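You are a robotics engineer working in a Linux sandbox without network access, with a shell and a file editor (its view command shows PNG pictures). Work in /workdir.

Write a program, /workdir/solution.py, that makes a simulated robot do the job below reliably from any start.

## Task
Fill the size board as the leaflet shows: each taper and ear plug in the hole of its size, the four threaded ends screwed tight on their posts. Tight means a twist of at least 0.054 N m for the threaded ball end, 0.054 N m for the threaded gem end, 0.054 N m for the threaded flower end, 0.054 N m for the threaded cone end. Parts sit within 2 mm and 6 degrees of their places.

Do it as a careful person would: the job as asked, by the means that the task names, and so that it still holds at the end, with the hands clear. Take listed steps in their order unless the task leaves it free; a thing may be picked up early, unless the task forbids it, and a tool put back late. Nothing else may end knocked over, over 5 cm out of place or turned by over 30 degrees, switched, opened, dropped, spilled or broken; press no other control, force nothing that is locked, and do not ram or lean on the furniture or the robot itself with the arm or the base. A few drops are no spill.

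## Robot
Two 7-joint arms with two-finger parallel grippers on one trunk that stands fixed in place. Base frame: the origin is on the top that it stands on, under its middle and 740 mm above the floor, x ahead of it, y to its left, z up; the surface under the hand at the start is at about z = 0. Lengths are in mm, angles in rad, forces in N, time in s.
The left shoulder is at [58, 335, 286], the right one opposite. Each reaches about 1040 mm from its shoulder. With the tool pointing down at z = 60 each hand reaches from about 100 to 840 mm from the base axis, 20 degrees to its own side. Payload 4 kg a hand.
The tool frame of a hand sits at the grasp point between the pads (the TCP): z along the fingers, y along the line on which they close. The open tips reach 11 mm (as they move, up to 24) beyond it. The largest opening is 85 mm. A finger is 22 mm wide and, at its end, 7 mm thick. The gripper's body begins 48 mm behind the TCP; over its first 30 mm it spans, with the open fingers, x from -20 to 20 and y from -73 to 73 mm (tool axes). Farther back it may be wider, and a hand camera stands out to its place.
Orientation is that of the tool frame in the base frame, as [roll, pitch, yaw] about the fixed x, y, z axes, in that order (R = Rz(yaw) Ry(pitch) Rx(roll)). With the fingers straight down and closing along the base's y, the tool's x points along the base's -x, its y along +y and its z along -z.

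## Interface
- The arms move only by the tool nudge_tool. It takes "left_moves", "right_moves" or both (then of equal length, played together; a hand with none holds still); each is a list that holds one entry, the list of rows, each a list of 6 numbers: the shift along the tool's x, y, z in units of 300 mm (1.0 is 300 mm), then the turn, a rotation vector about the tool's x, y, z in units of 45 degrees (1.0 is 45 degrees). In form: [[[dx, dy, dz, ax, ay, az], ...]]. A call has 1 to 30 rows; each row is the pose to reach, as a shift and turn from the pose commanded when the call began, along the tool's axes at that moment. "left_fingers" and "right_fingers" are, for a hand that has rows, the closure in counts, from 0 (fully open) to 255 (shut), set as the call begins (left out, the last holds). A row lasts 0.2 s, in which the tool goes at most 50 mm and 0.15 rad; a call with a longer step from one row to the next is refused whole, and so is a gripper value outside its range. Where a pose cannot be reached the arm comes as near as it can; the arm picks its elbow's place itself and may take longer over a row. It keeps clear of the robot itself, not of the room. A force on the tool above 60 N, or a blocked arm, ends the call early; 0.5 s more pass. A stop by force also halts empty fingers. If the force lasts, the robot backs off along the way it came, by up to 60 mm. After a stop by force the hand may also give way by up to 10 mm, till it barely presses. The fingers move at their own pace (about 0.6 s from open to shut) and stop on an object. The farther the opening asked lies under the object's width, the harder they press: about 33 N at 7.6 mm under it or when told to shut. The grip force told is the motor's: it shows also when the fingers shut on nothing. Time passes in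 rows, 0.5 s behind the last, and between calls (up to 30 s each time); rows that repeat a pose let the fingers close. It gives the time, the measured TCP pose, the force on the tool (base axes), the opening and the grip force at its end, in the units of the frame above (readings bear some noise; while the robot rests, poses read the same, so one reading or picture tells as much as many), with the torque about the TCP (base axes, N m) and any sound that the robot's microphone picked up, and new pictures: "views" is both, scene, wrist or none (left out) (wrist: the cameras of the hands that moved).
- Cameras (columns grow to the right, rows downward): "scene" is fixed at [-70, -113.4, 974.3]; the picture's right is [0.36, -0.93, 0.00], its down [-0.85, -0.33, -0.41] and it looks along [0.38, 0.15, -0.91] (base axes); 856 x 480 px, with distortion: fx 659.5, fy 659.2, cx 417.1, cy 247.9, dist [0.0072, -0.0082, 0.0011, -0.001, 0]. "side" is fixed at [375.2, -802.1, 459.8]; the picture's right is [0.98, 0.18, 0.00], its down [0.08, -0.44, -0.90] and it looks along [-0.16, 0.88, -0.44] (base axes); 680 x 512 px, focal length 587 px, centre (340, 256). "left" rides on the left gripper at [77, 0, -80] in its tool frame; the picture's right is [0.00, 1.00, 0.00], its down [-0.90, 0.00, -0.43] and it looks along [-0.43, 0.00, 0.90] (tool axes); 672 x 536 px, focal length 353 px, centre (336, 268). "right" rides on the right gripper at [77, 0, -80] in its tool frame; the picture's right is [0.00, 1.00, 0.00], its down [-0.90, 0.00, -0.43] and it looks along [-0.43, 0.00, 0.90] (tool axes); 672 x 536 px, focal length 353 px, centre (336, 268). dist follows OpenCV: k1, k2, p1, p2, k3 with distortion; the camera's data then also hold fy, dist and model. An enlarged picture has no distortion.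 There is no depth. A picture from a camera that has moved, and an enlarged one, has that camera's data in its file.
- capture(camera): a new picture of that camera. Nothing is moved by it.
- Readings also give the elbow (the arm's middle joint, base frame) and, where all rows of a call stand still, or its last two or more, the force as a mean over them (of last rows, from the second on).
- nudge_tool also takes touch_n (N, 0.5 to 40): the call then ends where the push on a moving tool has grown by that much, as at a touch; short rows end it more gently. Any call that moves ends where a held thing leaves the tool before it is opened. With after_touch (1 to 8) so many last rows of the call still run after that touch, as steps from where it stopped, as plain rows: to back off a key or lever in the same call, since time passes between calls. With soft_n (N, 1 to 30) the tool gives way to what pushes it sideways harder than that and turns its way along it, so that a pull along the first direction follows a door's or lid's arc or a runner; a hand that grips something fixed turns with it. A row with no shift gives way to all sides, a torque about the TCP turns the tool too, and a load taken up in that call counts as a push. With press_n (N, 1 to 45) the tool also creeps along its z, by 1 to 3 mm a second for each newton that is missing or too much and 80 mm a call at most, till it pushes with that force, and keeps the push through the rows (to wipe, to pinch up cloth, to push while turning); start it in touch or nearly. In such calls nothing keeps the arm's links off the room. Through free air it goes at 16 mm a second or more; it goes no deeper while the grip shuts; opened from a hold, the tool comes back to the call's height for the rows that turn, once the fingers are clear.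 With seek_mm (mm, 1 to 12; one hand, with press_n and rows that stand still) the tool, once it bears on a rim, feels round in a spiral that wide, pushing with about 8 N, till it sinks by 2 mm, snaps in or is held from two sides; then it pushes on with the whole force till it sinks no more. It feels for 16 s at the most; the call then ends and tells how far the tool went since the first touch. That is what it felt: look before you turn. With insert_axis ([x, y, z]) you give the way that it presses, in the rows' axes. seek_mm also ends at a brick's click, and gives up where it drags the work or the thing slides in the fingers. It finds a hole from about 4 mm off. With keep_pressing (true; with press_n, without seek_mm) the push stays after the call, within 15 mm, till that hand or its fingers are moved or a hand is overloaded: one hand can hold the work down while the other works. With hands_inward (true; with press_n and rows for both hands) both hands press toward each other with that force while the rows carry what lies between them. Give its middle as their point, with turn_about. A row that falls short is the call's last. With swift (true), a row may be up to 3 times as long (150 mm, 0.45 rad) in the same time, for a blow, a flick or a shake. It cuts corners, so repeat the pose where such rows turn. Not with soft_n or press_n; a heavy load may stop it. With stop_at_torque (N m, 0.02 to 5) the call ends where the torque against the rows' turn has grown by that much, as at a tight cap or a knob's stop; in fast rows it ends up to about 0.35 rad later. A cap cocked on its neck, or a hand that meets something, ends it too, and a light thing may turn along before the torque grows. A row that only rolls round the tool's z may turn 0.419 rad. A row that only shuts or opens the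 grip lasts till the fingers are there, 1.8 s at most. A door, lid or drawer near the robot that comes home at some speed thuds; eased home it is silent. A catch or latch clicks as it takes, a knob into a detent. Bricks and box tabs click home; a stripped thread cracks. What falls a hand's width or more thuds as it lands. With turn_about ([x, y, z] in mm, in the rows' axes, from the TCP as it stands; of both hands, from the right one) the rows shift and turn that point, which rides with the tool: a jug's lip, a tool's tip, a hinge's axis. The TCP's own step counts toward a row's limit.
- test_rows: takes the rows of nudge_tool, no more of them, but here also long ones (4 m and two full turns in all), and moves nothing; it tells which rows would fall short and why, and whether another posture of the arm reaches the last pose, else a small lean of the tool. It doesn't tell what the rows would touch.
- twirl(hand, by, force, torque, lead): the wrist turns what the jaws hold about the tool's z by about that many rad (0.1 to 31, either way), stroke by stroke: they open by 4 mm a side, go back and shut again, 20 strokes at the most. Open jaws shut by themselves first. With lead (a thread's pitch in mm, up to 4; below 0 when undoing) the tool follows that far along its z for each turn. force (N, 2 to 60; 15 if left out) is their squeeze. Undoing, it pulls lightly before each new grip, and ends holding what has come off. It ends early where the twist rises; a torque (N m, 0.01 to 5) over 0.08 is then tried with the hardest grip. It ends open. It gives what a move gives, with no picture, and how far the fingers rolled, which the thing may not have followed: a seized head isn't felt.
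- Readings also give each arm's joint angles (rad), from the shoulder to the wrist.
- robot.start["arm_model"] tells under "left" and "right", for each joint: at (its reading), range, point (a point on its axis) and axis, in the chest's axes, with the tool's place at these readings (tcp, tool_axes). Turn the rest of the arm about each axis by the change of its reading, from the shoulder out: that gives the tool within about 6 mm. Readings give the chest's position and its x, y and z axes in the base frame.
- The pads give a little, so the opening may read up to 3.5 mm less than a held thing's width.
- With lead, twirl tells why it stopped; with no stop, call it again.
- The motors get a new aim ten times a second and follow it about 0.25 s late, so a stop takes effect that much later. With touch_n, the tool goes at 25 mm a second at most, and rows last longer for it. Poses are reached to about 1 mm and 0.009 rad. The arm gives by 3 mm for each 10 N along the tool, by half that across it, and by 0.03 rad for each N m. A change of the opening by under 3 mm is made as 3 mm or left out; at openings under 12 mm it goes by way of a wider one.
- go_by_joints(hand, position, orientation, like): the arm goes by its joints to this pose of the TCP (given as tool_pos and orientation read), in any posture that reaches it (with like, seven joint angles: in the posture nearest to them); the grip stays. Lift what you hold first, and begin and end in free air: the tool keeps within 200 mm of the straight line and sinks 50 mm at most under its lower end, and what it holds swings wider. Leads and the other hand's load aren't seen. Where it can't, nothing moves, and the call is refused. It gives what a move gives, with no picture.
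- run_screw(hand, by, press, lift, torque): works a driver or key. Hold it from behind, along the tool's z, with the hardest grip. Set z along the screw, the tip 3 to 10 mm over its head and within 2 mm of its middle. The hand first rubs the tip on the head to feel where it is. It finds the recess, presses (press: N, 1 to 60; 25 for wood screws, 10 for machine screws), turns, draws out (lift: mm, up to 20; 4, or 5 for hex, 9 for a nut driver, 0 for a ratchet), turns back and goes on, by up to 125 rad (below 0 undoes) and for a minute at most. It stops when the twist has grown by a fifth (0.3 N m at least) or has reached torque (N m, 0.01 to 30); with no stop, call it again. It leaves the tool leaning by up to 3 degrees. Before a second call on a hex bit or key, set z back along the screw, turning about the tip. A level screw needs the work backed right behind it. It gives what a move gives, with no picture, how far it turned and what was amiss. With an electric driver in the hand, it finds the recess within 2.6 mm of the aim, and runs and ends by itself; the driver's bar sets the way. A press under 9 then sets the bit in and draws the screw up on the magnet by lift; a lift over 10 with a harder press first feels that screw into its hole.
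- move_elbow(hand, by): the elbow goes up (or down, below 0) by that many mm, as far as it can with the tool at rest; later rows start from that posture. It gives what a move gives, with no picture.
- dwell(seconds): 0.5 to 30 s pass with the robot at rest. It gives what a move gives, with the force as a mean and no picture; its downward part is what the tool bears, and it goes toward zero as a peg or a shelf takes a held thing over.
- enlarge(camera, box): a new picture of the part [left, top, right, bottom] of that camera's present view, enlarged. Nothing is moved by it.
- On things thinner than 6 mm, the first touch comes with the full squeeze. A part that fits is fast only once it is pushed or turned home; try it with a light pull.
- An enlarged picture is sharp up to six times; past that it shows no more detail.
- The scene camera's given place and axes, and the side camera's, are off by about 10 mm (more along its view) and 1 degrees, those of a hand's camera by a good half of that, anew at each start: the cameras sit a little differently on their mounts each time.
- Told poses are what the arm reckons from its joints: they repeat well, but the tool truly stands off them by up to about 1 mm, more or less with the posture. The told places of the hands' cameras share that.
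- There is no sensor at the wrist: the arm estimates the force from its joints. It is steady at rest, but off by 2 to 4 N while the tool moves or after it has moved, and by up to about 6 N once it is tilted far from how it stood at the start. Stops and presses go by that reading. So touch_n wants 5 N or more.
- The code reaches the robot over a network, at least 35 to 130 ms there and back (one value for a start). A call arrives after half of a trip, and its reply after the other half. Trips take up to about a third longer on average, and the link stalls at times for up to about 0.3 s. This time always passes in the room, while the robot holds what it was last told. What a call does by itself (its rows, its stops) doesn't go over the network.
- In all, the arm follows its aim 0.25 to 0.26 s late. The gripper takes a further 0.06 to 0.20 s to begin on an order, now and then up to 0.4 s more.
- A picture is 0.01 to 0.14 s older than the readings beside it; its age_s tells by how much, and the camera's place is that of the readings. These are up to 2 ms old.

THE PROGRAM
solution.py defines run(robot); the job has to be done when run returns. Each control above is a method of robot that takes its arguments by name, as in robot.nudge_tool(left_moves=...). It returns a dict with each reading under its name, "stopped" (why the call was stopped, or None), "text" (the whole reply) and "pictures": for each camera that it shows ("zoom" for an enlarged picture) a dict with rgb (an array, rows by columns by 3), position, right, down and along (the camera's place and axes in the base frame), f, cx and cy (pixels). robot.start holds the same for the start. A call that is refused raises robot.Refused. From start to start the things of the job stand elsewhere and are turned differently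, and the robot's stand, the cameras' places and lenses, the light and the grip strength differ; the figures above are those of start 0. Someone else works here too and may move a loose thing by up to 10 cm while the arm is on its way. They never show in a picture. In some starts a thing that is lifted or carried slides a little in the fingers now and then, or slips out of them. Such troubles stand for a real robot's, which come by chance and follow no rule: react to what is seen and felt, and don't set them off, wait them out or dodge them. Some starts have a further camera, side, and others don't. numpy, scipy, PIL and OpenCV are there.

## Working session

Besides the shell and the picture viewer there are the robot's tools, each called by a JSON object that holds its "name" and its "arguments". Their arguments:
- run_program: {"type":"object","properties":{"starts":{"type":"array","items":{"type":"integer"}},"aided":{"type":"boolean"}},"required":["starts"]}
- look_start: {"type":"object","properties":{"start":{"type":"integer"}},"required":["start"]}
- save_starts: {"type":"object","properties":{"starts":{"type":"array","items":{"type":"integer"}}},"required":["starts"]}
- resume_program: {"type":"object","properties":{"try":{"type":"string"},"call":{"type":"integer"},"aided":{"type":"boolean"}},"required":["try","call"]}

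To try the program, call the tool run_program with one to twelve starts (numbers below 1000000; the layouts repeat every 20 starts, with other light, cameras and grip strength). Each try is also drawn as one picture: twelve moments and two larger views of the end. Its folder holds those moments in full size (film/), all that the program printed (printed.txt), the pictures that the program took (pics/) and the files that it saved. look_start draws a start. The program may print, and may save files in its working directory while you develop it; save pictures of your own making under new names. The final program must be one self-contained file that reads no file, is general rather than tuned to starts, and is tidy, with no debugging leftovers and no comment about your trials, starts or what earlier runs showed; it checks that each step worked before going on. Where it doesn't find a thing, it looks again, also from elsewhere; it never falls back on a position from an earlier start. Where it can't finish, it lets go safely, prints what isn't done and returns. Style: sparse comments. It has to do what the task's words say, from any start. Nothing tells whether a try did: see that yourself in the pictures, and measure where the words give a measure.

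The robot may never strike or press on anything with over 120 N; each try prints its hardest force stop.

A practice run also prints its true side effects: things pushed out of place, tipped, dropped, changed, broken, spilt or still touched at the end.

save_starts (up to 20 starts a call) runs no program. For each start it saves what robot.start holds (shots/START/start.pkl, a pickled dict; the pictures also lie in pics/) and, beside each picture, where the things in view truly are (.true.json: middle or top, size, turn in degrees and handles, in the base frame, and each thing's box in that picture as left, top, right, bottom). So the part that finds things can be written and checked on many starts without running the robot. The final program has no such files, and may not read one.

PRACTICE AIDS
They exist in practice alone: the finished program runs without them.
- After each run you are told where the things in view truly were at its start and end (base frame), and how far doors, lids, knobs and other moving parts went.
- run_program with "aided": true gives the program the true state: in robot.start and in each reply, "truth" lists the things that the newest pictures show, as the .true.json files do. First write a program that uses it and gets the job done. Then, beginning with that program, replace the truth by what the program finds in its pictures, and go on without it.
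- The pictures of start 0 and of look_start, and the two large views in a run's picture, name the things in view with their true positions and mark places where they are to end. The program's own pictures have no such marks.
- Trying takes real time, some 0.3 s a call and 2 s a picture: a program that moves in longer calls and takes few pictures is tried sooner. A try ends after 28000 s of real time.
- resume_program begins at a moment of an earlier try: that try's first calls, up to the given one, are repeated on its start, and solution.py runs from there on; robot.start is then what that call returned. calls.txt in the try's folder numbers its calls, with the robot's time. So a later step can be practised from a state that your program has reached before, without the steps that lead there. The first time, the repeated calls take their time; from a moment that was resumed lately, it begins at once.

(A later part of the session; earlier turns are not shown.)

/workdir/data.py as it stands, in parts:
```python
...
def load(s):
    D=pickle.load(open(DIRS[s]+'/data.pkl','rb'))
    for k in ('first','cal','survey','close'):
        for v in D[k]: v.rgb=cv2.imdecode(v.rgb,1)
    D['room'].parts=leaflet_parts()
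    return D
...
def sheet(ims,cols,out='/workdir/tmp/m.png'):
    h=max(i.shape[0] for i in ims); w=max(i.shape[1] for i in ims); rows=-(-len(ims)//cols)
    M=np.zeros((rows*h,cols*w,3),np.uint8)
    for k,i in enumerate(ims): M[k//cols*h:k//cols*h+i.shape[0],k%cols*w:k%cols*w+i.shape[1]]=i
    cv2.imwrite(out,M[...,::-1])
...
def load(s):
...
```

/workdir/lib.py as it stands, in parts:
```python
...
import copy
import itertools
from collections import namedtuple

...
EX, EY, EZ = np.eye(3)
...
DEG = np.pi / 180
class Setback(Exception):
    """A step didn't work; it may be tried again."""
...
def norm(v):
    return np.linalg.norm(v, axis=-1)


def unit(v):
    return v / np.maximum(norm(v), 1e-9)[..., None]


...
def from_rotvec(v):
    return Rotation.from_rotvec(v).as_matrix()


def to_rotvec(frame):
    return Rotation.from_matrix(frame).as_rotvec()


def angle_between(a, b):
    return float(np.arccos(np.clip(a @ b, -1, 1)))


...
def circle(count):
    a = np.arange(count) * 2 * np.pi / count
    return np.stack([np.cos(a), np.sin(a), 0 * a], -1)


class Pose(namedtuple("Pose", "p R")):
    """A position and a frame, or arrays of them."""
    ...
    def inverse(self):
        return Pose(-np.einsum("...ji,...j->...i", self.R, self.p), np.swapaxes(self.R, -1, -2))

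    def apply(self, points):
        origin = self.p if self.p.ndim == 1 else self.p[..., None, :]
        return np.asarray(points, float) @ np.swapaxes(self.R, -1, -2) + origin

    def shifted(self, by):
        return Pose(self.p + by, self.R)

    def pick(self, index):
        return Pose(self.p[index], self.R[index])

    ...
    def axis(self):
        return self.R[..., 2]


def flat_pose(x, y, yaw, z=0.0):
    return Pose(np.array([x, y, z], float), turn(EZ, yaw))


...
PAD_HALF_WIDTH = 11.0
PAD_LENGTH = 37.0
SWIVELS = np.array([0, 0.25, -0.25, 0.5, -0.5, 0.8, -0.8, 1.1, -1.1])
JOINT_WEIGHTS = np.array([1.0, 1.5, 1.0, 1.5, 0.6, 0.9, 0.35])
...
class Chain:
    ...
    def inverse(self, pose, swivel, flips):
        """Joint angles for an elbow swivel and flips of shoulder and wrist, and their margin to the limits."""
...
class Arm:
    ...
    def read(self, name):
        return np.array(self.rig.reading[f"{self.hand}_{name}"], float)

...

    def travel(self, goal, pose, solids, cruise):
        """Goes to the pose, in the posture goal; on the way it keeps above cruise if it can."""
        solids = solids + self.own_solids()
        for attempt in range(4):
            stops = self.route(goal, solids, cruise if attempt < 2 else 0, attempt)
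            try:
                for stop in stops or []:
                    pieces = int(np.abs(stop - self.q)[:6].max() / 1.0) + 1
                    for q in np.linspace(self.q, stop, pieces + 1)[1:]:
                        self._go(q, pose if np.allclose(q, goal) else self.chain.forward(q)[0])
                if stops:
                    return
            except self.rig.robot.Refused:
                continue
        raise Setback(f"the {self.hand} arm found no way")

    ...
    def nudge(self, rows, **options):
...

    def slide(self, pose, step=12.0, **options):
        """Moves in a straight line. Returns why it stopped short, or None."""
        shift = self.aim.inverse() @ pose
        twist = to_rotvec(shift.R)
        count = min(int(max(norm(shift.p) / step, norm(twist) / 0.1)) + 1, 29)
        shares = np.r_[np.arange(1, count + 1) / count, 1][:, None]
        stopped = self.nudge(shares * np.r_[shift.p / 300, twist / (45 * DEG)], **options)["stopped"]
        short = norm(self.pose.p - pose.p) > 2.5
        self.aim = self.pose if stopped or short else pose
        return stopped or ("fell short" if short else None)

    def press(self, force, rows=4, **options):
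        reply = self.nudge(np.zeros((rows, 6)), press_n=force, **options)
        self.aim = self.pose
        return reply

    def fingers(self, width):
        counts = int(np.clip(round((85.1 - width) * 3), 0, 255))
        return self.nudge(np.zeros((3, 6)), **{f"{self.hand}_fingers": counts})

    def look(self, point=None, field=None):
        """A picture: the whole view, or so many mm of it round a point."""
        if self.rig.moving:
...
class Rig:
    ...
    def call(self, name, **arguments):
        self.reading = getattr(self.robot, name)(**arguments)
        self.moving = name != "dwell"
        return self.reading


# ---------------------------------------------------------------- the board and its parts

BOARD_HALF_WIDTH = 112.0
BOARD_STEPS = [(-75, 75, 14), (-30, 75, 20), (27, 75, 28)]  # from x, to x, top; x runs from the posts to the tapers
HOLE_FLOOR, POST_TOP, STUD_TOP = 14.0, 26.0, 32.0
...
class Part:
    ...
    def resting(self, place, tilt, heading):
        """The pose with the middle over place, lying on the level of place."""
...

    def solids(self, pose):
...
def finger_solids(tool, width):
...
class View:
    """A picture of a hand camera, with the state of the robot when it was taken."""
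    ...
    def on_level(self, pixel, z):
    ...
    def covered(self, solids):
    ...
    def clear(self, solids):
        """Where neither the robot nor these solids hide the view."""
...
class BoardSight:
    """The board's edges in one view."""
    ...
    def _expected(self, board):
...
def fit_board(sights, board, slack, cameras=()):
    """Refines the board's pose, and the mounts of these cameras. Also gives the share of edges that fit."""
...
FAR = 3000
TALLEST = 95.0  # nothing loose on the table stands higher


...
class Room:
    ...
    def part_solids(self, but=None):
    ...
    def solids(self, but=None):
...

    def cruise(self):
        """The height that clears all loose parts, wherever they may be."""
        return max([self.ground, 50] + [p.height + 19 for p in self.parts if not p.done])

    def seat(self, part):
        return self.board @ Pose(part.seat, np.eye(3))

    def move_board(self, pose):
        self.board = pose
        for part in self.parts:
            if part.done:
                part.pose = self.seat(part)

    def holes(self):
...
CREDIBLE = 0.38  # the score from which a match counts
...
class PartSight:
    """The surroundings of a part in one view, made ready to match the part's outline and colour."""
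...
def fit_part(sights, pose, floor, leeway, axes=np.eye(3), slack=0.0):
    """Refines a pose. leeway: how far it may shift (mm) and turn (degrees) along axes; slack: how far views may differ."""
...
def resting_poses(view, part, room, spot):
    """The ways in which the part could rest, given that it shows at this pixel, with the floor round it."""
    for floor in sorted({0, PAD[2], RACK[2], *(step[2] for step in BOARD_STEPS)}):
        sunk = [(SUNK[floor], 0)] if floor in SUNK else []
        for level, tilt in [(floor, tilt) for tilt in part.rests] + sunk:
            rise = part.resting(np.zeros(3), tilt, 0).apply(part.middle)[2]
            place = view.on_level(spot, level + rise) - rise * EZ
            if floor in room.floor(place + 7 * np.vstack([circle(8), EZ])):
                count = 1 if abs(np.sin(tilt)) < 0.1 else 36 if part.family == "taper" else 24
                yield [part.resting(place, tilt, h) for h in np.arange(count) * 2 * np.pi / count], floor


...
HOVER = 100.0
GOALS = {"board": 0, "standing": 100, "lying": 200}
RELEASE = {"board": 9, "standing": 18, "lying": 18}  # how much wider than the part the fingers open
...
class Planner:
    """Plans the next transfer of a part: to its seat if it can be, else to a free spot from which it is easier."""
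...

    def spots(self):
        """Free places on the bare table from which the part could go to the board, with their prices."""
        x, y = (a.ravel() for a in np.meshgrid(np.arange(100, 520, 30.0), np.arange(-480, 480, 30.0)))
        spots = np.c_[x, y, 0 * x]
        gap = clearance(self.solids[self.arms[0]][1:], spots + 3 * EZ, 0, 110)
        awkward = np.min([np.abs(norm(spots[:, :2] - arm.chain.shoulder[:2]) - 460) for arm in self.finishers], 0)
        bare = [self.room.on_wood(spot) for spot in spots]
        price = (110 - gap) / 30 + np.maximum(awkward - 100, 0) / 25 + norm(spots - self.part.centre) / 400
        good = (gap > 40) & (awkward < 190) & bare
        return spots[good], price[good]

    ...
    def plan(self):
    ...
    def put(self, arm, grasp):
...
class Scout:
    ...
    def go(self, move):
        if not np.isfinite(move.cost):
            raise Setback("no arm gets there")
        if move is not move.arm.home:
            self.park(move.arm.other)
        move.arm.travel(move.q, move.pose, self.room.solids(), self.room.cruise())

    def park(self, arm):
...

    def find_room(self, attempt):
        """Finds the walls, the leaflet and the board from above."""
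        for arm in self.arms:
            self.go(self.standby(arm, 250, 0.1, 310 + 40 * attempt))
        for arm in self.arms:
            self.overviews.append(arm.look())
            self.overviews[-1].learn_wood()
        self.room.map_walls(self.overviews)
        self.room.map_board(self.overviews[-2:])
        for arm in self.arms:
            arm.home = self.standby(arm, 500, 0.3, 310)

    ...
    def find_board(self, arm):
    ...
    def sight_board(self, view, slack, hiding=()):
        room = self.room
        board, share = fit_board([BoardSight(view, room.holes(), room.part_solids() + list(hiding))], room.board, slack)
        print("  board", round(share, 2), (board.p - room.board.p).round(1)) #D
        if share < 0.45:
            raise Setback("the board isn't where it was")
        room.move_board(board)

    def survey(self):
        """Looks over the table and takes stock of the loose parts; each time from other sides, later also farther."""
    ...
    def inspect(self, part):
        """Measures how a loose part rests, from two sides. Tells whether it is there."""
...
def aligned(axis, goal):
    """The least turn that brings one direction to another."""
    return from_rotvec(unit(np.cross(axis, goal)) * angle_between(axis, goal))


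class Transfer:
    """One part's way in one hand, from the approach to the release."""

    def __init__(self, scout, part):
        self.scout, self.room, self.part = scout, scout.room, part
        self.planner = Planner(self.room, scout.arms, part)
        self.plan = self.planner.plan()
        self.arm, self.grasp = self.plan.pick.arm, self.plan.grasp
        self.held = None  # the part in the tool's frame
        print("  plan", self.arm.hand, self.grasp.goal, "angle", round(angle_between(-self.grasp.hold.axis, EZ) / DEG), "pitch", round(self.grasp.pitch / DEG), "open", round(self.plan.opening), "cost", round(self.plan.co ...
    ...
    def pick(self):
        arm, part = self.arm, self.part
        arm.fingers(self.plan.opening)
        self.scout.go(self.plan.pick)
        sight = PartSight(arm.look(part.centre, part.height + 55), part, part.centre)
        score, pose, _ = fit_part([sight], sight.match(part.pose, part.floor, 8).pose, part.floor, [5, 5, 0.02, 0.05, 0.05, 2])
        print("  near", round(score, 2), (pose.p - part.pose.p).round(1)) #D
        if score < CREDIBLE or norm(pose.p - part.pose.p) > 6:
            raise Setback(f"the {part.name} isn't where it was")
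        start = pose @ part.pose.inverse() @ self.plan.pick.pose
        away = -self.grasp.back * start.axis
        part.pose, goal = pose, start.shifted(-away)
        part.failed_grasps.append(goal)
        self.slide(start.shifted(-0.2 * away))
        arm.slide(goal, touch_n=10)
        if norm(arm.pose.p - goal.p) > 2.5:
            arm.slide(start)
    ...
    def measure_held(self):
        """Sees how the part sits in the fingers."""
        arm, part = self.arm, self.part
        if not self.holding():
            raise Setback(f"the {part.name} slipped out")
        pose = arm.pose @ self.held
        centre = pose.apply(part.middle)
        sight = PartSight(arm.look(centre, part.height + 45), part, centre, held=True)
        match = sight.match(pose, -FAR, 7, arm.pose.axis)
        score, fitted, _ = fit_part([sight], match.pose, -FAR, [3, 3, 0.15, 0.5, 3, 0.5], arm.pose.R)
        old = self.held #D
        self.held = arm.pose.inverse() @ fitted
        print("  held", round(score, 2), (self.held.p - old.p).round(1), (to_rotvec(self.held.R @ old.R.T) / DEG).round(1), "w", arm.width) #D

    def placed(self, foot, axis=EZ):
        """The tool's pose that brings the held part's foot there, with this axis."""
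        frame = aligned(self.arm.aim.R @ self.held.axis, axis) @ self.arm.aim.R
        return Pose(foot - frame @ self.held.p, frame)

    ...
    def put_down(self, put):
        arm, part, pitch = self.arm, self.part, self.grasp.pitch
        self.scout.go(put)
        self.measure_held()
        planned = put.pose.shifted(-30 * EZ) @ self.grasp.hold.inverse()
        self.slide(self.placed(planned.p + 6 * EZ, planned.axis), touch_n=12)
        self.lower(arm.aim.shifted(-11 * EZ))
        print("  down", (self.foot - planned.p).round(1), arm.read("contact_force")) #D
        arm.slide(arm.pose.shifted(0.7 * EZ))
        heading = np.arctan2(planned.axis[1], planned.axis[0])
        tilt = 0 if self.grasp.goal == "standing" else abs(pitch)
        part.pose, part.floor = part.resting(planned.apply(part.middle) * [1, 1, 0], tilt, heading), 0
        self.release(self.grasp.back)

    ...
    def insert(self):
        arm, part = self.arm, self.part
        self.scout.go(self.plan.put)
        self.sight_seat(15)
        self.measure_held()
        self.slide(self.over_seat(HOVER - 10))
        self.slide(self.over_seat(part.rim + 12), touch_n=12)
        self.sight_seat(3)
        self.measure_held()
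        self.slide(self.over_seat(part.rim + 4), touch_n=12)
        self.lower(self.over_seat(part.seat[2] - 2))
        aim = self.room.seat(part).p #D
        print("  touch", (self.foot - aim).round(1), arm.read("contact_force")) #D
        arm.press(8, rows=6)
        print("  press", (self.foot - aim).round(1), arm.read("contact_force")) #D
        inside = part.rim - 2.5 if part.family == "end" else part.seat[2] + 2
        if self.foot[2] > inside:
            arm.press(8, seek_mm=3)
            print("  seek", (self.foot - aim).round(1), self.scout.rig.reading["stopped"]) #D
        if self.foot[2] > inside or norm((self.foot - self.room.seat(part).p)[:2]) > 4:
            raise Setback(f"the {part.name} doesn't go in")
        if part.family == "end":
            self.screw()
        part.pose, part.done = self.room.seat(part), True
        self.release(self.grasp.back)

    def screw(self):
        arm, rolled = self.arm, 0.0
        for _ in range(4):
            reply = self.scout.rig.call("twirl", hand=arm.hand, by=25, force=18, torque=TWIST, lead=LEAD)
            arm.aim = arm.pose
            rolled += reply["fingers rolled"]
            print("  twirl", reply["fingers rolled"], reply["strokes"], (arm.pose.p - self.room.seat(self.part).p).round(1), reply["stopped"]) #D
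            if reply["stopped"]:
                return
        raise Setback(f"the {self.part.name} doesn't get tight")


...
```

```bash
cd /workdir; python3 - <<'E'
p='src/20_arm.py'; s=open(p).read()
old=s[s.index("        short = norm(self.pose.p - pose.p) > 2.5"):s.index("    def press(self")]
s=s.replace(old,'''        miss = norm(self.pose.p - pose.p)
        self.aim = self.pose if stopped or miss > 1.5 else pose
        return stopped or ("the arm fell short" if miss > 5 else None)

''')
s=s.replace('''        return self.nudge(np.zeros((3, 6)), **{f"{self.hand}_fingers": counts})
''','''        self.nudge(np.zeros((3, 6)), **{f"{self.hand}_fingers": counts})
        if norm(self.pose.p - self.aim.p) > 1.2:
            self.aim = self.pose
''')
s=s.replace('''        self.moving = name != "dwell"
''','''        self.moving = name != "dwell"
        r = self.reading #D
        h = arguments.get("hand") or ("left" if "left_moves" in arguments else "right" if "right_moves" in arguments else getattr(self, "h", "left")); self.h = h #D
        rest = [l for l in r["text"].split("\\n") if not l.startswith(("left_", "right_", "chest", "clock", "left joint", "right joint", "hardest", "stops so"))] #D
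        opts = {k: v for k, v in arguments.items() if not isinstance(v, list) and k != "hand"} #D
        with open("log.txt", "a") as f: print(round(r["clock"], 1), name, h, opts, r[h + "_tool_pos"], r[h + "_orientation"], "F", r[h + "_contact_force"], "w", r[h + "_gripper_width"], " | ".join(rest)[:300], file=f) #D
''')
s=s.replace("def travel(self, goal, pose, solids, cruise):","def travel(self, goal, pose, solids):").replace("it keeps above cruise if it can","it keeps above all loose things if it can").replace("cruise if attempt < 2 else 0","TALLEST if attempt < 2 else 0")
s=s.replace("PAD_LENGTH = 37.0\n","TALLEST = 97.0  # nothing loose on the table stands higher\n")
open(p,'w').write(s)
p='src/55_room.py'; s=open(p).read()
s=s.replace("TALLEST = 95.0  # nothing loose on the table stands higher\n","")
old=s[s.index("    def cruise(self):"):s.index("    def seat(self, part):")]
s=s.replace(old,"")
s=s.replace('''    def move_board(self, pose):''','''    def at_seat(self, part):
        return norm((part.pose.p - self.seat(part).p) / [3, 3, 4]) < 1 and part.pose.axis[2] > 0.98

    def move_board(self, pose):''')
open(p,'w').write(s)
p='src/80_scout.py'; s=open(p).read()
s=s.replace(", self.room.solids(), self.room.cruise())",", self.room.solids())")
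open(p,'w').write(s)
p='src/60_find.py'; s=open(p).read()
s=s.replace('''    """The ways in which the part could rest, given that it shows at this pixel, with the floor round it."""
''','''    """The ways in which the part could rest, given that it shows at this pixel, with the floor round it."""
    seat = room.seat(part)
    if norm(view.on_level(spot, seat.apply(part.middle)[2]) - seat.apply(part.middle)) < 12:
        yield [seat], float(room.floor(seat.p))
''')
open(p,'w').write(s)
E
cat > src/90_job.py <<'E'
# ---------------------------------------------------------------- the job

TWIST = 0.075  # N m; the ends count as tight from 0.054
LEAD = 0.7


def aligned(axis, goal):
    """The least turn that brings one direction to another."""
    return from_rotvec(unit(np.cross(axis, goal)) * angle_between(axis, goal))


def seat_error(view, part, room):
    """How far from its seat a part shows in a view; inf if it doesn't show there."""
    seat = room.seat(part)
    sight = PartSight(view, part, seat.apply(part.middle))
    score, pose, floor = sight.match(seat, room.floor(seat.p), 7)
    pose = fit_part([sight], pose, floor, [5, 5, 0.02, 0.05, 0.05, 1]).pose
    print("  check", part.name, round(score, 2), (pose.p - seat.p).round(1)) #D
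    return norm(pose.p - seat.p) if score > CREDIBLE else np.inf


class Transfer:
    """One part's way in one hand, from the approach to the release."""

    def __init__(self, scout, part):
        self.scout, self.room, self.part = scout, scout.room, part
        self.plan = Planner(self.room, scout.arms, part).plan()
        self.arm, self.grasp = self.plan.pick.arm, self.plan.grasp
        self.held = None  # the part in the tool's frame
        print("  plan", self.arm.hand, self.grasp.goal, "angle", round(angle_between(-self.grasp.hold.axis, EZ) / DEG), "pitch", round(self.grasp.pitch / DEG), "open", round(self.plan.opening), "cost", round(self.plan.cost, 1), self.plan.put.pose.p.round()) #D

    def run(self):
        try:
            seated = self.room.at_seat(self.part) and self.grasp.goal == "board"
            self.grip()
            if not seated:
                self.lift()
            if self.grasp.goal != "board":
                return self.put_down(self.plan.put)
            if not seated:
                self.insert()
            self.push_home()
        except Setback:
            self.give_up()
            raise

    @property
    def foot(self):
        return (self.arm.pose @ self.held).p

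    def holding(self):
        return 2 * self.part.pieces[0][-1, 1] - 3.5 < self.arm.width < 2 * self.part.radius + 2.5

    def slide(self, pose, **options):
        stopped = self.arm.slide(pose, **options)
        if stopped:
            raise Setback(stopped)

    def grip(self):
        arm, part = self.arm, self.part
        arm.fingers(self.plan.opening)
        self.scout.go(self.plan.pick)
        sight = PartSight(arm.look(part.centre, part.height + 55), part, part.centre)
        match = sight.match(part.pose, part.floor, 8)
        score, pose, _ = fit_part([sight], match.pose, part.floor, [5, 5, 0.02, 0.05, 0.05, 2])
        print("  near", round(score, 2), (pose.p - part.pose.p).round(1)) #D
        if score < CREDIBLE or norm(pose.p - part.pose.p) > 6:
            raise Setback(f"the {part.name} isn't where it was")
        start = pose @ part.pose.inverse() @ self.plan.pick.pose
        part.pose, goal = pose, start.shifted(self.grasp.back * start.axis)
        self.slide(start.shifted(5 * start.axis))
        arm.slide(goal, touch_n=10)
        if norm(arm.pose.p - goal.p) < 2.5:
            arm.fingers(0)
        print("  grip", arm.width, round(2 * part.radius, 1), (arm.pose.p - goal.p).round(1)) #D
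        if not self.holding():
            part.failed_grasps.append(goal)
            arm.fingers(self.plan.opening)
            arm.slide(start)
            raise Setback(f"the fingers didn't get hold of the {part.name}")
        held = arm.pose.inverse() @ pose
        frame = aligned(held.axis, unit(held.axis * [1, 0, 1])) @ held.R
        self.held, part.pose = Pose(held.apply(part.middle) * [1, 0, 1] - frame @ part.middle, frame), None
        spheres = part.spheres()
        arm.load = np.c_[self.held.apply(spheres[:, :3]), spheres[:, 3] + 2]

    def lift(self):
        arm = self.arm
        self.slide(arm.aim.shifted((max(self.part.floor - self.foot[2], 0) + 4) * EZ))
        self.slide(arm.aim.shifted(-30 * arm.aim.axis))
        self.measure_held()

    def measure_held(self):
        """Sees how the part sits in the fingers."""
        arm, part = self.arm, self.part
        if not self.holding():
            raise Setback(f"the {part.name} slipped out")
        pose = arm.pose @ self.held
        centre = pose.apply(part.middle)
        sight = PartSight(arm.look(centre, part.height + 45), part, centre, held=True)
        match = sight.match(pose, -FAR, 7, arm.pose.axis)
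        score, fitted, _ = fit_part([sight], match.pose, -FAR, [3, 3, 0.15, 0.5, 3, 0.5], arm.pose.R)
        new = arm.pose.inverse() @ fitted #D
        print("  held", round(score, 2), (new.p - self.held.p).round(1), (to_rotvec(new.R @ self.held.R.T) / DEG).round(1), "w", arm.width) #D
        if score > CREDIBLE:
            self.held = arm.pose.inverse() @ fitted

    def placed(self, foot, axis=EZ):
        """The tool's pose that brings the held part's foot there, with this axis."""
        frame = aligned(self.arm.aim.R @ self.held.axis, axis) @ self.arm.aim.R
        return Pose(foot - frame @ self.held.p, frame)

    def lower(self, goal):
        """Moves toward the goal till something is felt."""
        self.arm.slide(goal, step=2.0, touch_n=6)

    def release(self, back):
        arm = self.arm
        arm.fingers(2 * self.part.radius + RELEASE[self.grasp.goal])
        self.held, arm.load = None, arm.load[:0]
        self.slide(arm.aim.shifted(-back * arm.aim.axis))

    def put_down(self, put):
        arm, part = self.arm, self.part
        self.scout.go(put)
        self.measure_held()
        planned = put.pose.shifted(-30 * EZ) @ self.grasp.hold.inverse()
        self.slide(self.placed(planned.p + 6 * EZ, planned.axis), touch_n=12)
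        self.lower(arm.aim.shifted(-11 * EZ))
        print("  down", (self.foot - planned.p).round(1), arm.read("contact_force")) #D
        arm.slide(arm.pose.shifted(0.7 * EZ))
        heading = np.arctan2(planned.axis[1], planned.axis[0])
        tilt = 0 if self.grasp.goal == "standing" else abs(self.grasp.pitch)
        part.pose, part.floor = part.resting(planned.apply(part.middle) * [1, 1, 0], tilt, heading), 0
        part.failed_grasps.clear()
        self.release(self.grasp.back)

    def over_seat(self, height):
        return self.placed(self.room.board.apply(np.r_[self.part.seat[:2], height]))

    def sight_seat(self, slack):
        self.scout.sight_board(self.arm.look(), slack, self.part.solids(self.arm.pose @ self.held))
        self.measure_held()

    def insert(self):
        arm, part = self.arm, self.part
        self.scout.go(self.plan.put)
        try:
            self.sight_seat(15)
        except Setback:
            if not self.holding():
                raise
            self.scout.find_board(arm)
            self.scout.go(Planner(self.room, [arm], part).put(arm, self.grasp))
            self.sight_seat(15)
        self.slide(self.over_seat(HOVER - 5))
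        self.slide(self.over_seat(part.rim + 12), touch_n=12)
        self.sight_seat(3)
        self.slide(self.over_seat(part.rim + 4), touch_n=12)
        self.lower(self.over_seat(part.seat[2] - 2))
        print("  touch", (self.foot - self.room.seat(part).p).round(1), arm.read("contact_force")) #D

    def push_home(self):
        arm, part, seat = self.arm, self.part, self.room.seat(self.part)
        inside = part.rim - 2.5 if part.family == "end" else part.seat[2] + 2
        arm.press(8, rows=6)
        print("  press", (self.foot - seat.p).round(1), arm.read("contact_force")) #D
        if self.foot[2] > inside:
            arm.press(8, seek_mm=3)
            print("  seek", (self.foot - seat.p).round(1), self.scout.rig.reading["stopped"]) #D
        if self.foot[2] > inside or norm((self.foot - seat.p)[:2]) > 4:
            raise Setback(f"the {part.name} doesn't go in")
        part.pose, part.floor = seat, float(self.room.floor(seat.p))
        if part.family == "end":
            self.screw()
        self.release(self.grasp.back)
        view = arm.look()
        with contextlib.suppress(Setback):
            self.scout.sight_board(view, 4)
        if seat_error(arm.look(part.centre, part.height + 55), part, self.room) > 2.5:
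            raise Setback(f"the {part.name} doesn't sit right")
        part.pose, part.done = self.room.seat(part), True

    def screw(self):
        arm, self.held = self.arm, None
        for _ in range(4):
            reply = self.scout.rig.call("twirl", hand=arm.hand, by=25, force=18, torque=TWIST, lead=LEAD)
            arm.aim = arm.pose
            print("  twirl", reply["fingers rolled"], reply["strokes"], (arm.pose.p - self.room.seat(self.part).p).round(1), reply["stopped"]) #D
            if reply["stopped"]:
                break
        if "torque" not in (reply["stopped"] or ""):
            self.release(self.grasp.back)
            raise Setback(f"the {self.part.name} doesn't get tight")

    def give_up(self):
        """Leaves the part on the table, if it is still in the hand, and the hand in free air."""
        arm, part = self.arm, self.part
        if self.held is None:
            return
        below = self.foot * [1, 1, 0]
        arm.slide(arm.pose.shifted(max(HOVER - self.foot[2], 0) * EZ))
        if self.holding():
            self.grasp = self.grasp._replace(goal="standing" if self.grasp.goal == "board" else self.grasp.goal)
            with contextlib.suppress(Setback):
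                return self.put_down(Planner(self.room, self.scout.arms, part).put(arm, self.grasp))
        if self.held is not None and self.holding():
            self.lower(arm.pose.shifted(-self.foot[2] * EZ))
        if part.pose is None:
            part.pose = part.resting(below, 0, 0)
        self.release(10)


class Job(Scout):
    def prepare(self):
        for step in (self.find_room, *(functools.partial(self.calibrate, arm) for arm in self.arms), self.survey):
            for attempt in range(4):
                try:
                    step()
                    break
                except Setback as error:
                    print("SETBACK", error) #D
                    if attempt == 3:
                        raise

    def fit(self, part):
        for _ in range(8):
            print(part.name, round(self.rig.reading["clock"])) #D
            try:
                if part.pose is None or not self.inspect(part):
                    print("SETBACK not seen") #D
                    self.survey()
                else:
                    Transfer(self, part).run()
            except Setback as error:
                print("SETBACK", error) #D
            if part.done:
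                return


def run(robot):
    job = Job(robot)
    job.prepare()
    for part in job.room.parts:
        job.fit(part)
    for arm in job.arms:
        job.park(arm)
E
python3 - <<'E'
p='/workdir/src/80_scout.py'; s=open(p).read()
s=s.replace("def find_room(self, attempt):","def find_room(self):").replace("310 + 40 * attempt","310 + 20 * len(self.overviews)")
open(p,'w').write(s)
p='/workdir/src/10_base.py'; s=open(p).read()
s=s.replace("import itertools\n","import functools\nimport itertools\n")
open(p,'w').write(s)
E
cat > build.sh <<'E'
#!/bin/bash
cd /workdir
python3 - "$1" <<'PY'
import glob,sys
t='\n\n'.join(open(f).read().strip('\n')+'\n' for f in sorted(glob.glob('src/*.py')))
open('lib.py','w').write(t)
if sys.argv[1]=='final': open('solution.py','w').write(''.join(l for l in t.splitlines(True) if not l.rstrip().endswith('#D')))
if sys.argv[1]=='debug': open('solution.py','w').write(t+open('debug_tail.py').read())
PY
python3 -c "import ast;ast.parse(open('/workdir/lib.py').read())" && wc -l lib.py
E
cat > debug_tail.py <<'E'


import builtins, time, traceback
def print(*a, file=None, **k):
    if file is not None: return builtins.print(*a, file=file, **k)
    for name in ("log.txt", "trace.txt"):
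        with open(name, "a") as f: builtins.print(*a, file=f, **k)
    if str(a[0]).startswith(("SETBACK", "Not", "END")): builtins.print(*a, **k)
_run = run
def run(robot):
    t = time.time(); c = time.process_time()
    _run(robot)
    print("END real", round(time.time() - t), "cpu", round(time.process_time() - c))
E
./build.sh debug
```

```text
1750 lib.py
```

{"name": "run_program", "arguments": {"starts": [0]}}

```text
start 0: the program crashed; ended at 1197 s after 582 calls; force stops 0; side effects: sb gem is still touched; picture: runs/013_start0/film.png
truly, at the start (base frame, mm): stretching taper middle [259.0, 260.0, 37.0], turned -101.0 degrees; stone ear plug middle [155.0, -213.0, 19.0], turned -93.0 degrees; stretching taper middle [311.0, 273.0, 38.0], turned -101.0 degrees; stone ear plug middle [416.0, -243.0, 10.0], turned 41.0 degrees; stretching taper middle [251.0, 216.0, 40.0], turned -101.0 degrees; stone ear plug middle [95.0, -123.0, 10.0], turned 100.0 degrees; stretching taper middle [293.0, 185.0, 41.0], turned -101.0 degrees; stone ear plug middle [94.0, 23.0, 10.0], turned -87.0 degrees; stretching taper middle [306.0, 375.0, 39.0], turned -107.0 degrees; stone ear plug middle [360.0, -39.0, 10.0], turned -171.0 degrees; threaded ball end middle [266.0, -377.0, 7.0], turned -106.0 degrees; threaded gem end middle [133.0, -35.0, 8.0], turned -20.0 degrees; threaded flower end middle [229.0, -252.0, 16.0], turned 164.0 degrees; threaded cone end middle [367.0, 23.0, 6.0], turned 89.0 degrees; pompom keyring middle [599.0, -310.0, 309.0], turned -94.0 degrees; pompom keyring middle [599.0, -400.0, 309.0], turned -89.0 degrees
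truly, at the end (base frame, mm): stretching taper middle [306.0, 104.0, 47.0], turned 96.0 degrees; stone ear plug middle [259.0, 103.0, 24.0], turned 171.0 degrees; stretching taper middle [306.0, 61.0, 48.0], turned -128.0 degrees; stone ear plug middle [259.0, 62.0, 24.0], turned 128.0 degrees; stretching taper middle [306.0, 20.0, 50.0], turned -147.0 degrees; stone ear plug middle [259.0, 20.0, 24.0], turned -132.0 degrees; stretching taper middle [306.0, -23.0, 51.0], turned -133.0 degrees; stone ear plug middle [259.0, -23.0, 24.0], turned 99.0 degrees; stretching taper middle [306.0, -65.0, 53.0], turned 155.0 degrees; stone ear plug middle [259.0, -64.0, 24.0], turned -116.0 degrees; threaded ball end middle [200.0, 95.0, 37.0], turned 170.0 degrees; threaded gem end middle [200.0, 45.0, 108.0], turned -42.0 degrees; threaded flower end middle [229.0, -252.0, 16.0], turned 164.0 degrees; threaded cone end middle [367.0, 23.0, 6.0], turned 89.0 degrees; size board middle [255.0, 20.0, 14.0], turned -90.0 degrees; taper rack middle [279.0, 234.0, 8.0], turned -101.0 degrees
Traceback (most recent call last):
  File "solution.py", line 1544, in run
    self.insert()
    ~~~~~~~~~~~^^
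  File "solution.py", line 1661, in insert
    self.sight_seat(3)
    ~~~~~~~~~~~~~~~^^^
  File "solution.py", line 1645, in sight_seat
    self.scout.sight_board(self.arm.look(), slack, self.part.solids(self.arm.pose @ self.held))
    ~~~~~~~~~~~~~~~~~~~~~~^^^^^^^^^^^^^^^^^^^^^^^^^^^^^^^^^^^^^^^^^^^^^^^^^^^^^^^^^^^^^^^^^^^^^
  File "solution.py", line 1467, in sight_board
    raise Setback("the board isn't where it was")
<run_path>.Setback: the board isn't where it was

During handling of the above exception, another exception occurred:

Traceback (most recent call last):
  File "solution.py", line 1762, in run
    _run(robot)
    ~~~~^^^^^^^
  File "solution.py", line 1748, in run
    job.fit(part)
    ~~~~~~~^^^^^^
  File "solution.py", line 1737, in fit
    Transfer(self, part).run()
    ~~~~~~~~~~~~~~~~~~~~~~~~^^
  File "solution.py", line 1547, in run
    self.give_up()
    ~~~~~~~~~~~~^^
  File "solution.py", line 1709, in give_up
    return self.put_down(Planner(self.room, self.scout.arms, part).put(arm, self.grasp))
                         ~~~~~~~~~~~~~~~~~~~~~~~~~~~~~~~~~~~~~~~~~~~~~^^^^^^^^^^^^^^^^^
  File "solution.py", line 1354, in put
    return self.to_board(arm, grasp.hold) if grasp.goal == "board" else self.to_table(arm, grasp)
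                                                                        ~~~~~~~~~~~~~^^^^^^^^^^^^
  File "solution.py", line 1308, in to_table
    spots, price = self.spots()
                   ~~~~~~~~~~^^
  File "solution.py", line 1303, in spots
    price = (110 - gap) / 30 + np.maximum(awkward - 100, 0) / 25 + norm(spots - self.part.centre) / 400
                                                                                ^^^^^^^^^^^^^^^^
  File "solution.py", line 472, in centre
    return self.pose.apply(self.middle)
           ^^^^^^^^^^^^^^^
AttributeError: 'NoneType' object has no attribute 'apply'
```

```bash
cd /workdir; grep -v -E "^  (held|board)" runs/013_start0/trace.txt | head -90 | cut -c1-150 | grep -E "touch|press|seek|check|grip|taper|plug" | paste - - - - - | cut -c1-250; sed -n '/^threaded ball/,$p' runs/013_start0/trace.txt; ls runs/013_start0/pics | tail -12
```

```text
12 mm taper 250	  grip 11.5 11.8 [ 0.2 -0.4 -0.1]	  touch [-0.   0.4  0.3] [-1.  -1.4  6.2]	  press [0.  0.7 0.3] [-1.3 -1.7  8.2]	  check 12 mm taper 0.84 [ 0.2 -0.  -0. ]
14 mm taper 366	  grip 14.1 13.8 [-0.1 -0.  -0.1]	  touch [0.4 0.2 0.2] [ 0.4 -3.6  2.5]	  press [0.5 0.1 0.1] [-0.6 -2.5  9.4]	  check 14 mm taper 0.85 [ 0.4 -0.7 -0. ]
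16 mm taper 421	  grip 16.0 15.8 [ 0.1  0.  -0.2]	  touch [-0.4  0.3  0. ] [-0.4 -0.8  6.3]	  press [-0.2  0.4  0. ] [-0.4 -0.9  6.6]	  check 16 mm taper 0.85 [-0.6 -1.1 -0. ]
18 mm taper 473	  grip 17.6 17.8 [-0.1  0.2 -0.1]	  touch [ 0.3 -0.  -0.5] [-0.3 -1.3  2.9]	  press [ 0.4 -0.1 -0.5] [-0.9 -0.3  7.3]	  check 18 mm taper 0.86 [ 0.6 -1.7 -0. ]
20 mm taper 526	  grip 19.5 19.8 [0.  0.1 0.4]	  touch [ 0.1 -0.3 -0.4] [ 0.4 -3.5  1.4]	  press [ 0.2 -0.4 -0.4] [-0.5 -1.8  7.5]	  check 20 mm taper 0.83 [ 1.1 -1.6 -0. ]
12 mm ear plug 576	  grip 13.1 14.0 [0.5 0.2 0.1]	  touch [-0.   0.2  0.5] [ 0.  -2.3  2.8]	  press [0.1 0.2 0.5] [-0.4 -1.7  7.7]	  check 12 mm ear plug 0.92 [-0.5  0.   0. ]
14 mm ear plug 660	  grip 16.0 16.0 [ 0.2 -0.3  0.1]	  touch [0.1 0.  0.7] [-0.3  0.1  2.6]	  press [0.1 0.2 0.6] [-0.9 -1.4  8.9]	  check 14 mm ear plug 0.93 [0.5 0.2 0. ]
16 mm ear plug 722	  grip 17.9 18.0 [-0.2  0.6  0.2]	  touch [-0.4  0.3  0.6] [ 0.2 -2.5  2.3]	  press [-0.3  0.1  0.5] [-0.6 -1.3  9.2]	  check 16 mm ear plug 0.93 [0.4 0.4 0. ]
18 mm ear plug 797	  grip 19.5 20.0 [ 0.   0.1 -0.1]	  touch [-0.3 -0.5  0.5] [-1.1 -1.3  2.8]	  press [-0.2 -0.7  0.4] [-1.7  0.   8.9]	  check 18 mm ear plug 0.93 [ 0.4 -0.4  0. ]
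20 mm ear plug 860	  grip 21.6 22.0 [ 0.3 -0.2  0.5]	  touch [ 0.2 -0.4  1. ] [-0.5 -1.4  2.5]	  press [ 0.1 -0.4  1. ] [-1.  -1.8  7.6]	  check 20 mm ear plug 0.8 [-0.1 -0.5  0. ]
  grip 14.1 15.0 [-0.1  0.1  0.1]				
threaded ball end 920
  seen 0.68 [ 266.1 -376.9    7.4] 88 0
  plan left standing angle 73 pitch 20 open 29 cost 108.3 [ 423. -349.   55.]
  near 0.7 [0.5 0.2 0. ]
  grip 14.1 15.0 [-0.1  0.1  0.1]
  held 0.5 [-0.2  0.1 -0.5] [ 0.  -1.2  0.1] w 14.1
  held 0.68 [-0.2  0.   0.2] [ 0.1 -0.5 -0.1] w 14.1
  down [ 0.6 -0.4 -0.2] [-1.6 -2.4  4.5]
threaded ball end 998
  seen 0.8 [ 430.5 -360.7   11. ] 0 0
  plan right board angle 0 pitch 0 open 29 cost 2.2 [200.  95. 126.]
  near 0.79 [-0.5 -0.  -0. ]
  grip 14.1 15.0 [-0.4  0.3 -0.1]
  held 0.65 [ 0.7 -0.1  0.1] [ 0.   1.9 -0. ] w 14.1
  board 0.58 [0.4 8.2 0. ]
  held 0.59 [ 0.6 -1.3 -0. ] [ 0.2  1.9 -0. ] w 14.1
  board 0.51 [-0.1 -7.8  0. ]
  held 0.61 [-0.9 -0.4  0. ] [ 0.3 -0.9 -0. ] w 14.1
  touch [0.4 0.  5.9] [-1.2 -0.7  3.1]
  press [0.5 0.3 5.7] [-1.5 -2.1  9.1]
  seek [-1.2 -2.7  1.6] stopped in row 4 (right hand): it sank and bears again, or is held from two sides; the commanded pose is now the measured one
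  twirl 17.104 6 [-0.7 -1.2 26.3] None
  twirl 1.239 3 [-0.4 -1.1 26. ] the twist at the wrist rose to the torque asked for
  board 1.0 [-0.1 -0.4  0. ]
  check threaded ball end 0.89 [-0.6  0.4 -0. ]
threaded gem end 1158
  seen 0.83 [133.3 -34.8   8. ] 0 0
  plan right board angle 0 pitch 0 open 29 cost 2.4 [200.  45. 126.]
  near 0.88 [ 0.2 -0.7 -0. ]
  grip 15.7 15.4 [-0.2 -0.2 -0.2]
  held 0.82 [ 0.9  0.2 -0.2] [-0.1  4.3 -0. ] w 15.7
  board 0.49 [-0.4  0.2  0. ]
  held 0.63 [-0.6 -0.3  0. ] [ 0.1 -1.2 -0. ] w 15.7
  board 0.44 [1.7 0.4 0. ]
611_zoom.json
611_zoom.png
616_zoom.json
616_zoom.png
623_zoom.json
623_zoom.png
627_right.json
627_right.png
628_zoom.json
628_zoom.png
633_right.json
633_right.png
```

```bash
cd /workdir; ls runs/013_start0/pics/*.png | tail -22 | xargs -n1 basename | tr '\n' ' '; P=runs/013_start0/pics; F=$(ls $P/*.png | tail -15); python3 mont.py tmp/m.png 4 0.7 $(echo "$F" | sed -n '1p;2p;3p;4p;6p;7p;12p;13p;14p;15p')
```

```text
525_zoom.png 529_zoom.png 539_zoom.png 546_zoom.png 551_zoom.png 565_zoom.png 569_zoom.png 573_zoom.png 580_zoom.png 585_right.png 586_zoom.png 591_right.png 592_zoom.png 603_right.png 604_zoom.png 608_zoom.png 611_zoom.png 616_zoom.png 623_zoom.png 627_right.png 628_zoom.png 633_right.png 
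```

View /workdir/tmp/m.png

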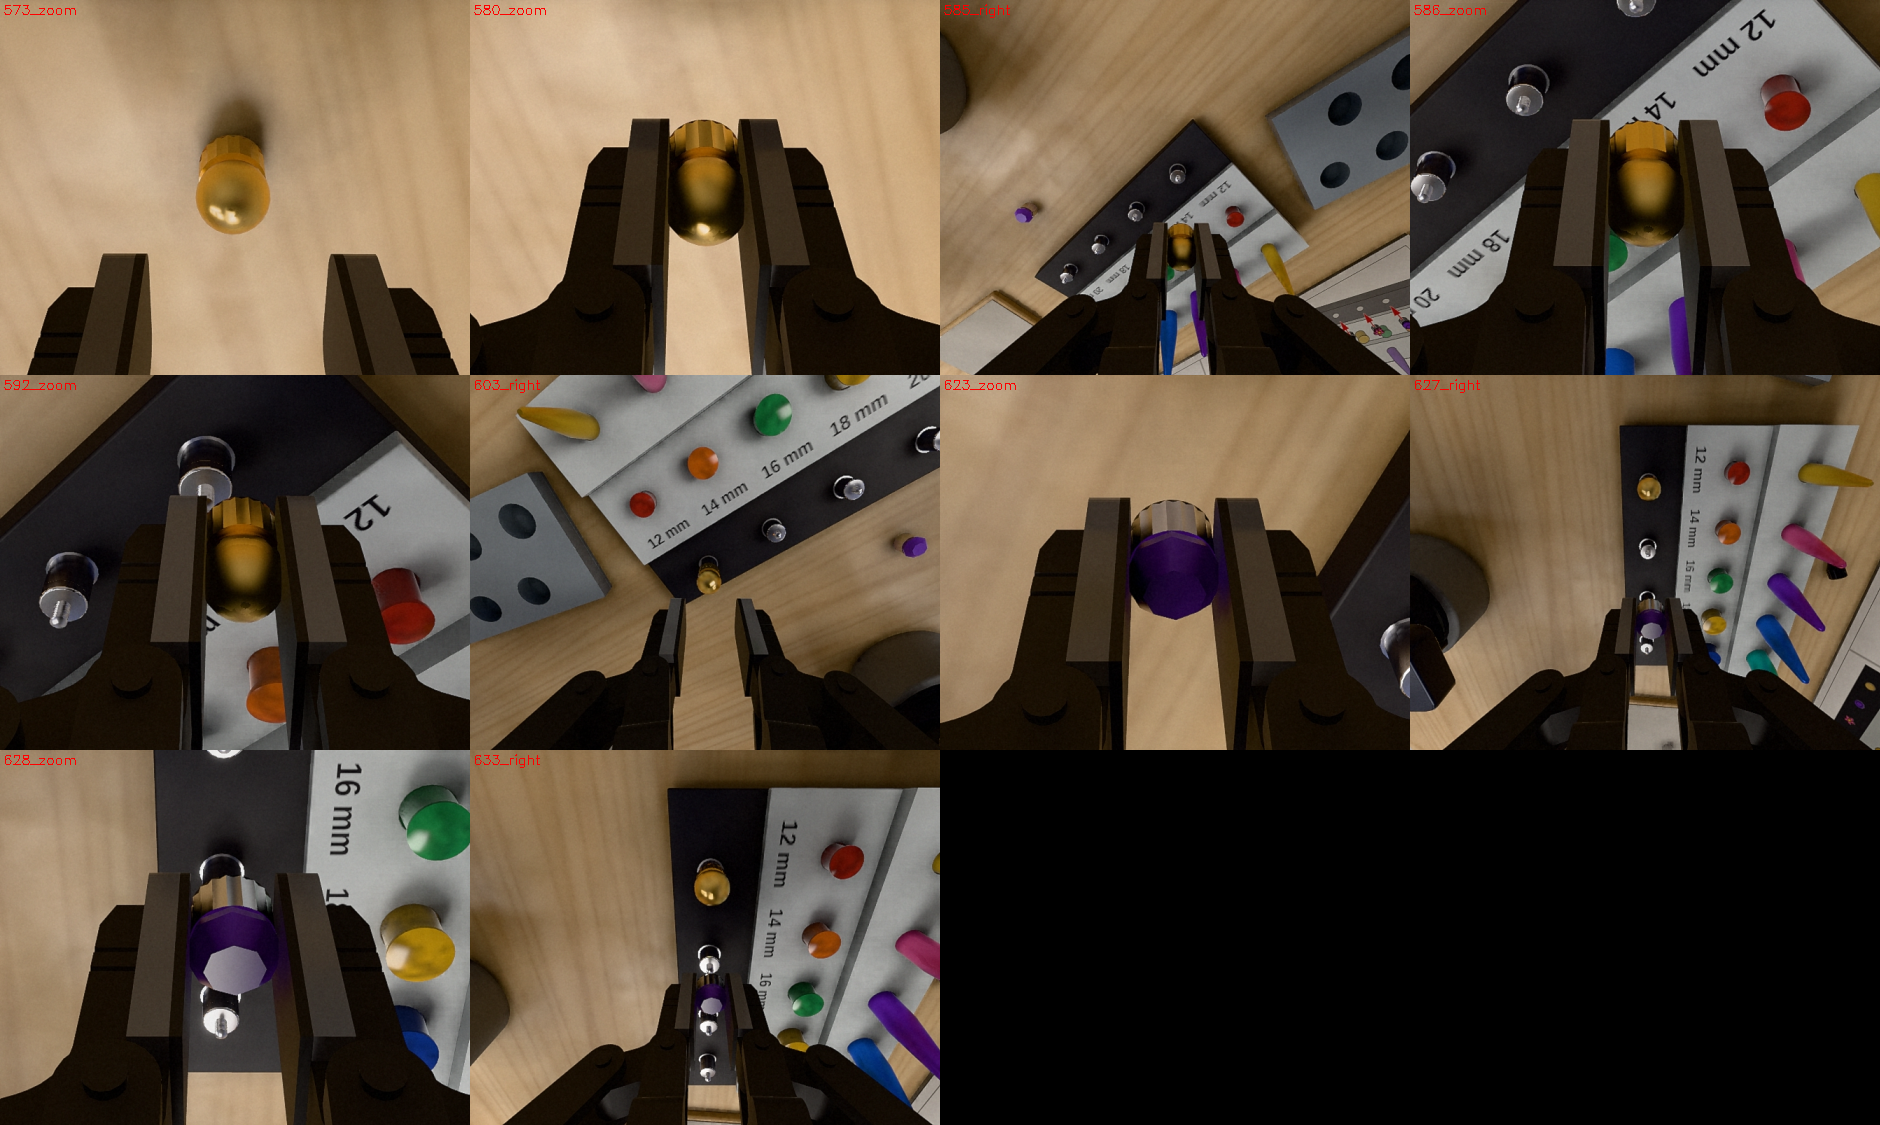

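```bash
cd /workdir; df -h . | tail -1; cat > debug_tail.py <<'E'
import sys, builtins, time, gzip, pickle, os, traceback
sys.path.insert(0, "/workdir")
import lib
def _print(*a, file=None, **k):
    if file is not None: return builtins.print(*a, file=file, **k)
    for name in ("log.txt", "trace.txt"):
        with open(name, "a") as f: builtins.print(*a, file=f, **k)
    if not str(a[0]).startswith((" ", "calib", "PART")): builtins.print(*a, **k)
n = [0]
def dump(tag, *objects):
    n[0] += 1
    with gzip.open(f"dump_{n[0]:03d}_{tag}.pkl", "wb", compresslevel=1) as f: pickle.dump(objects, f)
    _print("  dump", n[0], tag)
lib.print, lib.dump = _print, dump
def run(robot):
    t = time.time(); c = time.process_time()
    try: lib.run(robot)
    except Exception: _print("CRASH", traceback.format_exc()[-900:])
    _print("END real", round(time.time() - t), "cpu", round(time.process_time() - c))
E
sed -i "s|open('solution.py','w').write(t+open('debug_tail.py').read())|open('solution.py','w').write(open('debug_tail.py').read())|" build.sh
python3 - <<'E'
p='src/80_scout.py'; s=open(p).read()
s=s.replace('''        if share < 0.45:
''','''        if share < 0.85 or norm(board.p - room.board.p) > 2: dump("board", view, room, slack, hiding) #D
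        if share < 0.45:
''')
open(p,'w').write(s)
p='src/90_job.py'; s=open(p).read()
s=s.replace('print(part.name, round(self.rig.reading["clock"]))','print("PART", part.name, round(self.rig.reading["clock"]))')
s=s.replace('''        if score > CREDIBLE:
            self.held''','''        if part.family == "end" or score < 0.6 or norm(new.p - self.held.p) > 1: dump("held", view, part, pose) #D
        if score > CREDIBLE:
            self.held''')
s=s.replace('''        sight = PartSight(arm.look(centre, part.height + 45), part, centre, held=True)
''','''        view = arm.look(centre, part.height + 45)
        sight = PartSight(view, part, centre, held=True)
''')
open(p,'w').write(s)
p='src/70_plan.py'; s=open(p).read()
s=s.replace("    def spots(self):","    def spots(self, near):").replace("norm(spots - self.part.centre) / 400","norm(spots - near) / 400").replace("spots, price = self.spots()","spots, price = self.spots(arm.pose.p if self.part.pose is None else self.part.centre)")
open(p,'w').write(s)
E
cat > tmp/view_from.py <<'E'
import sys; sys.path.insert(0,'/workdir')
from data import *
import json,types
d='runs/013_start0/pics/'
room=load(0)['room']; room.board=flat_pose(255,20,0)
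for p in room.parts[:11]: p.done=True; p.pose=room.seat(p)
ims=[]
for n in ('585_right','627_right','633_right'):
    j=json.load(open(d+n+'.json')); print(j)
    break
E
./build.sh debug; python3 tmp/view_from.py
```

```text
/dev/vda        252G  2.3G   79G   3% /
1753 lib.py
{'position': [145.1, 149.0, 206.4], 'right': [0.707, 0.7072, 0.0003], 'down': [0.6373, -0.6374, 0.4331], 'along': [0.3066, -0.306, -0.9014], 'f': 352.7, 'cx': 336.0, 'cy': 268.0, 'age_s': 0.038}
```

```bash
cd /workdir; cat > tmp/view_from.py <<'E'
import sys; sys.path.insert(0,'/workdir')
from data import *
import json,types
d='runs/013_start0/pics/'
D=load(0); room=D['room']; room.board=flat_pose(255,20,0); cam=D['cal'][-1].camera
for p in room.parts[:11]: p.done=True; p.pose=room.seat(p)
ims=[]
for n in ('585_right','627_right','633_right'):
    j=json.load(open(d+n+'.json'))
    eye=Pose(np.array(j['position']),Rotation.from_matrix(np.stack([j['right'],j['down'],j['along']],1)).as_matrix())
    v=View.__new__(View); v.camera=cam; v.tool=eye@cam.told.inverse(); v.rgb=cv2.imread(d+n+'.png')[...,::-1].copy(); v.f=j['f']; v.centre=np.array([j['cx'],j['cy']])-.5; v.size=np.array([672,536]); v.level=.6
    v.shown=~v.covered(finger_solids(v.tool,15))
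    S=BoardSight(v,room.holes(),room.part_solids()); b,share=fit_board([S],room.board,15); print(n,share,S.count,len(S.points),b.p)
    im=v.rgb.copy(); im[~S.clear]//=2
    for q in S._expected(b)[1]: cv2.circle(im,tuple(np.rint(q).astype(int)),1,(0,255,0),-1)
    for q in S.pixels: cv2.circle(im,tuple(np.rint(q).astype(int)),1,(255,0,0),-1)
    ims.append(im)
sheet(ims,3)
E
python3 tmp/view_from.py
```

```text
585_right 0.5855855855855856 111 84 [255.88  27.51   0.  ]
627_right 0.47058823529411764 136 90 [255.38  18.71   0.  ]
633_right 0.4224137931034483 116 52 [256.7   18.24   0.  ]
```

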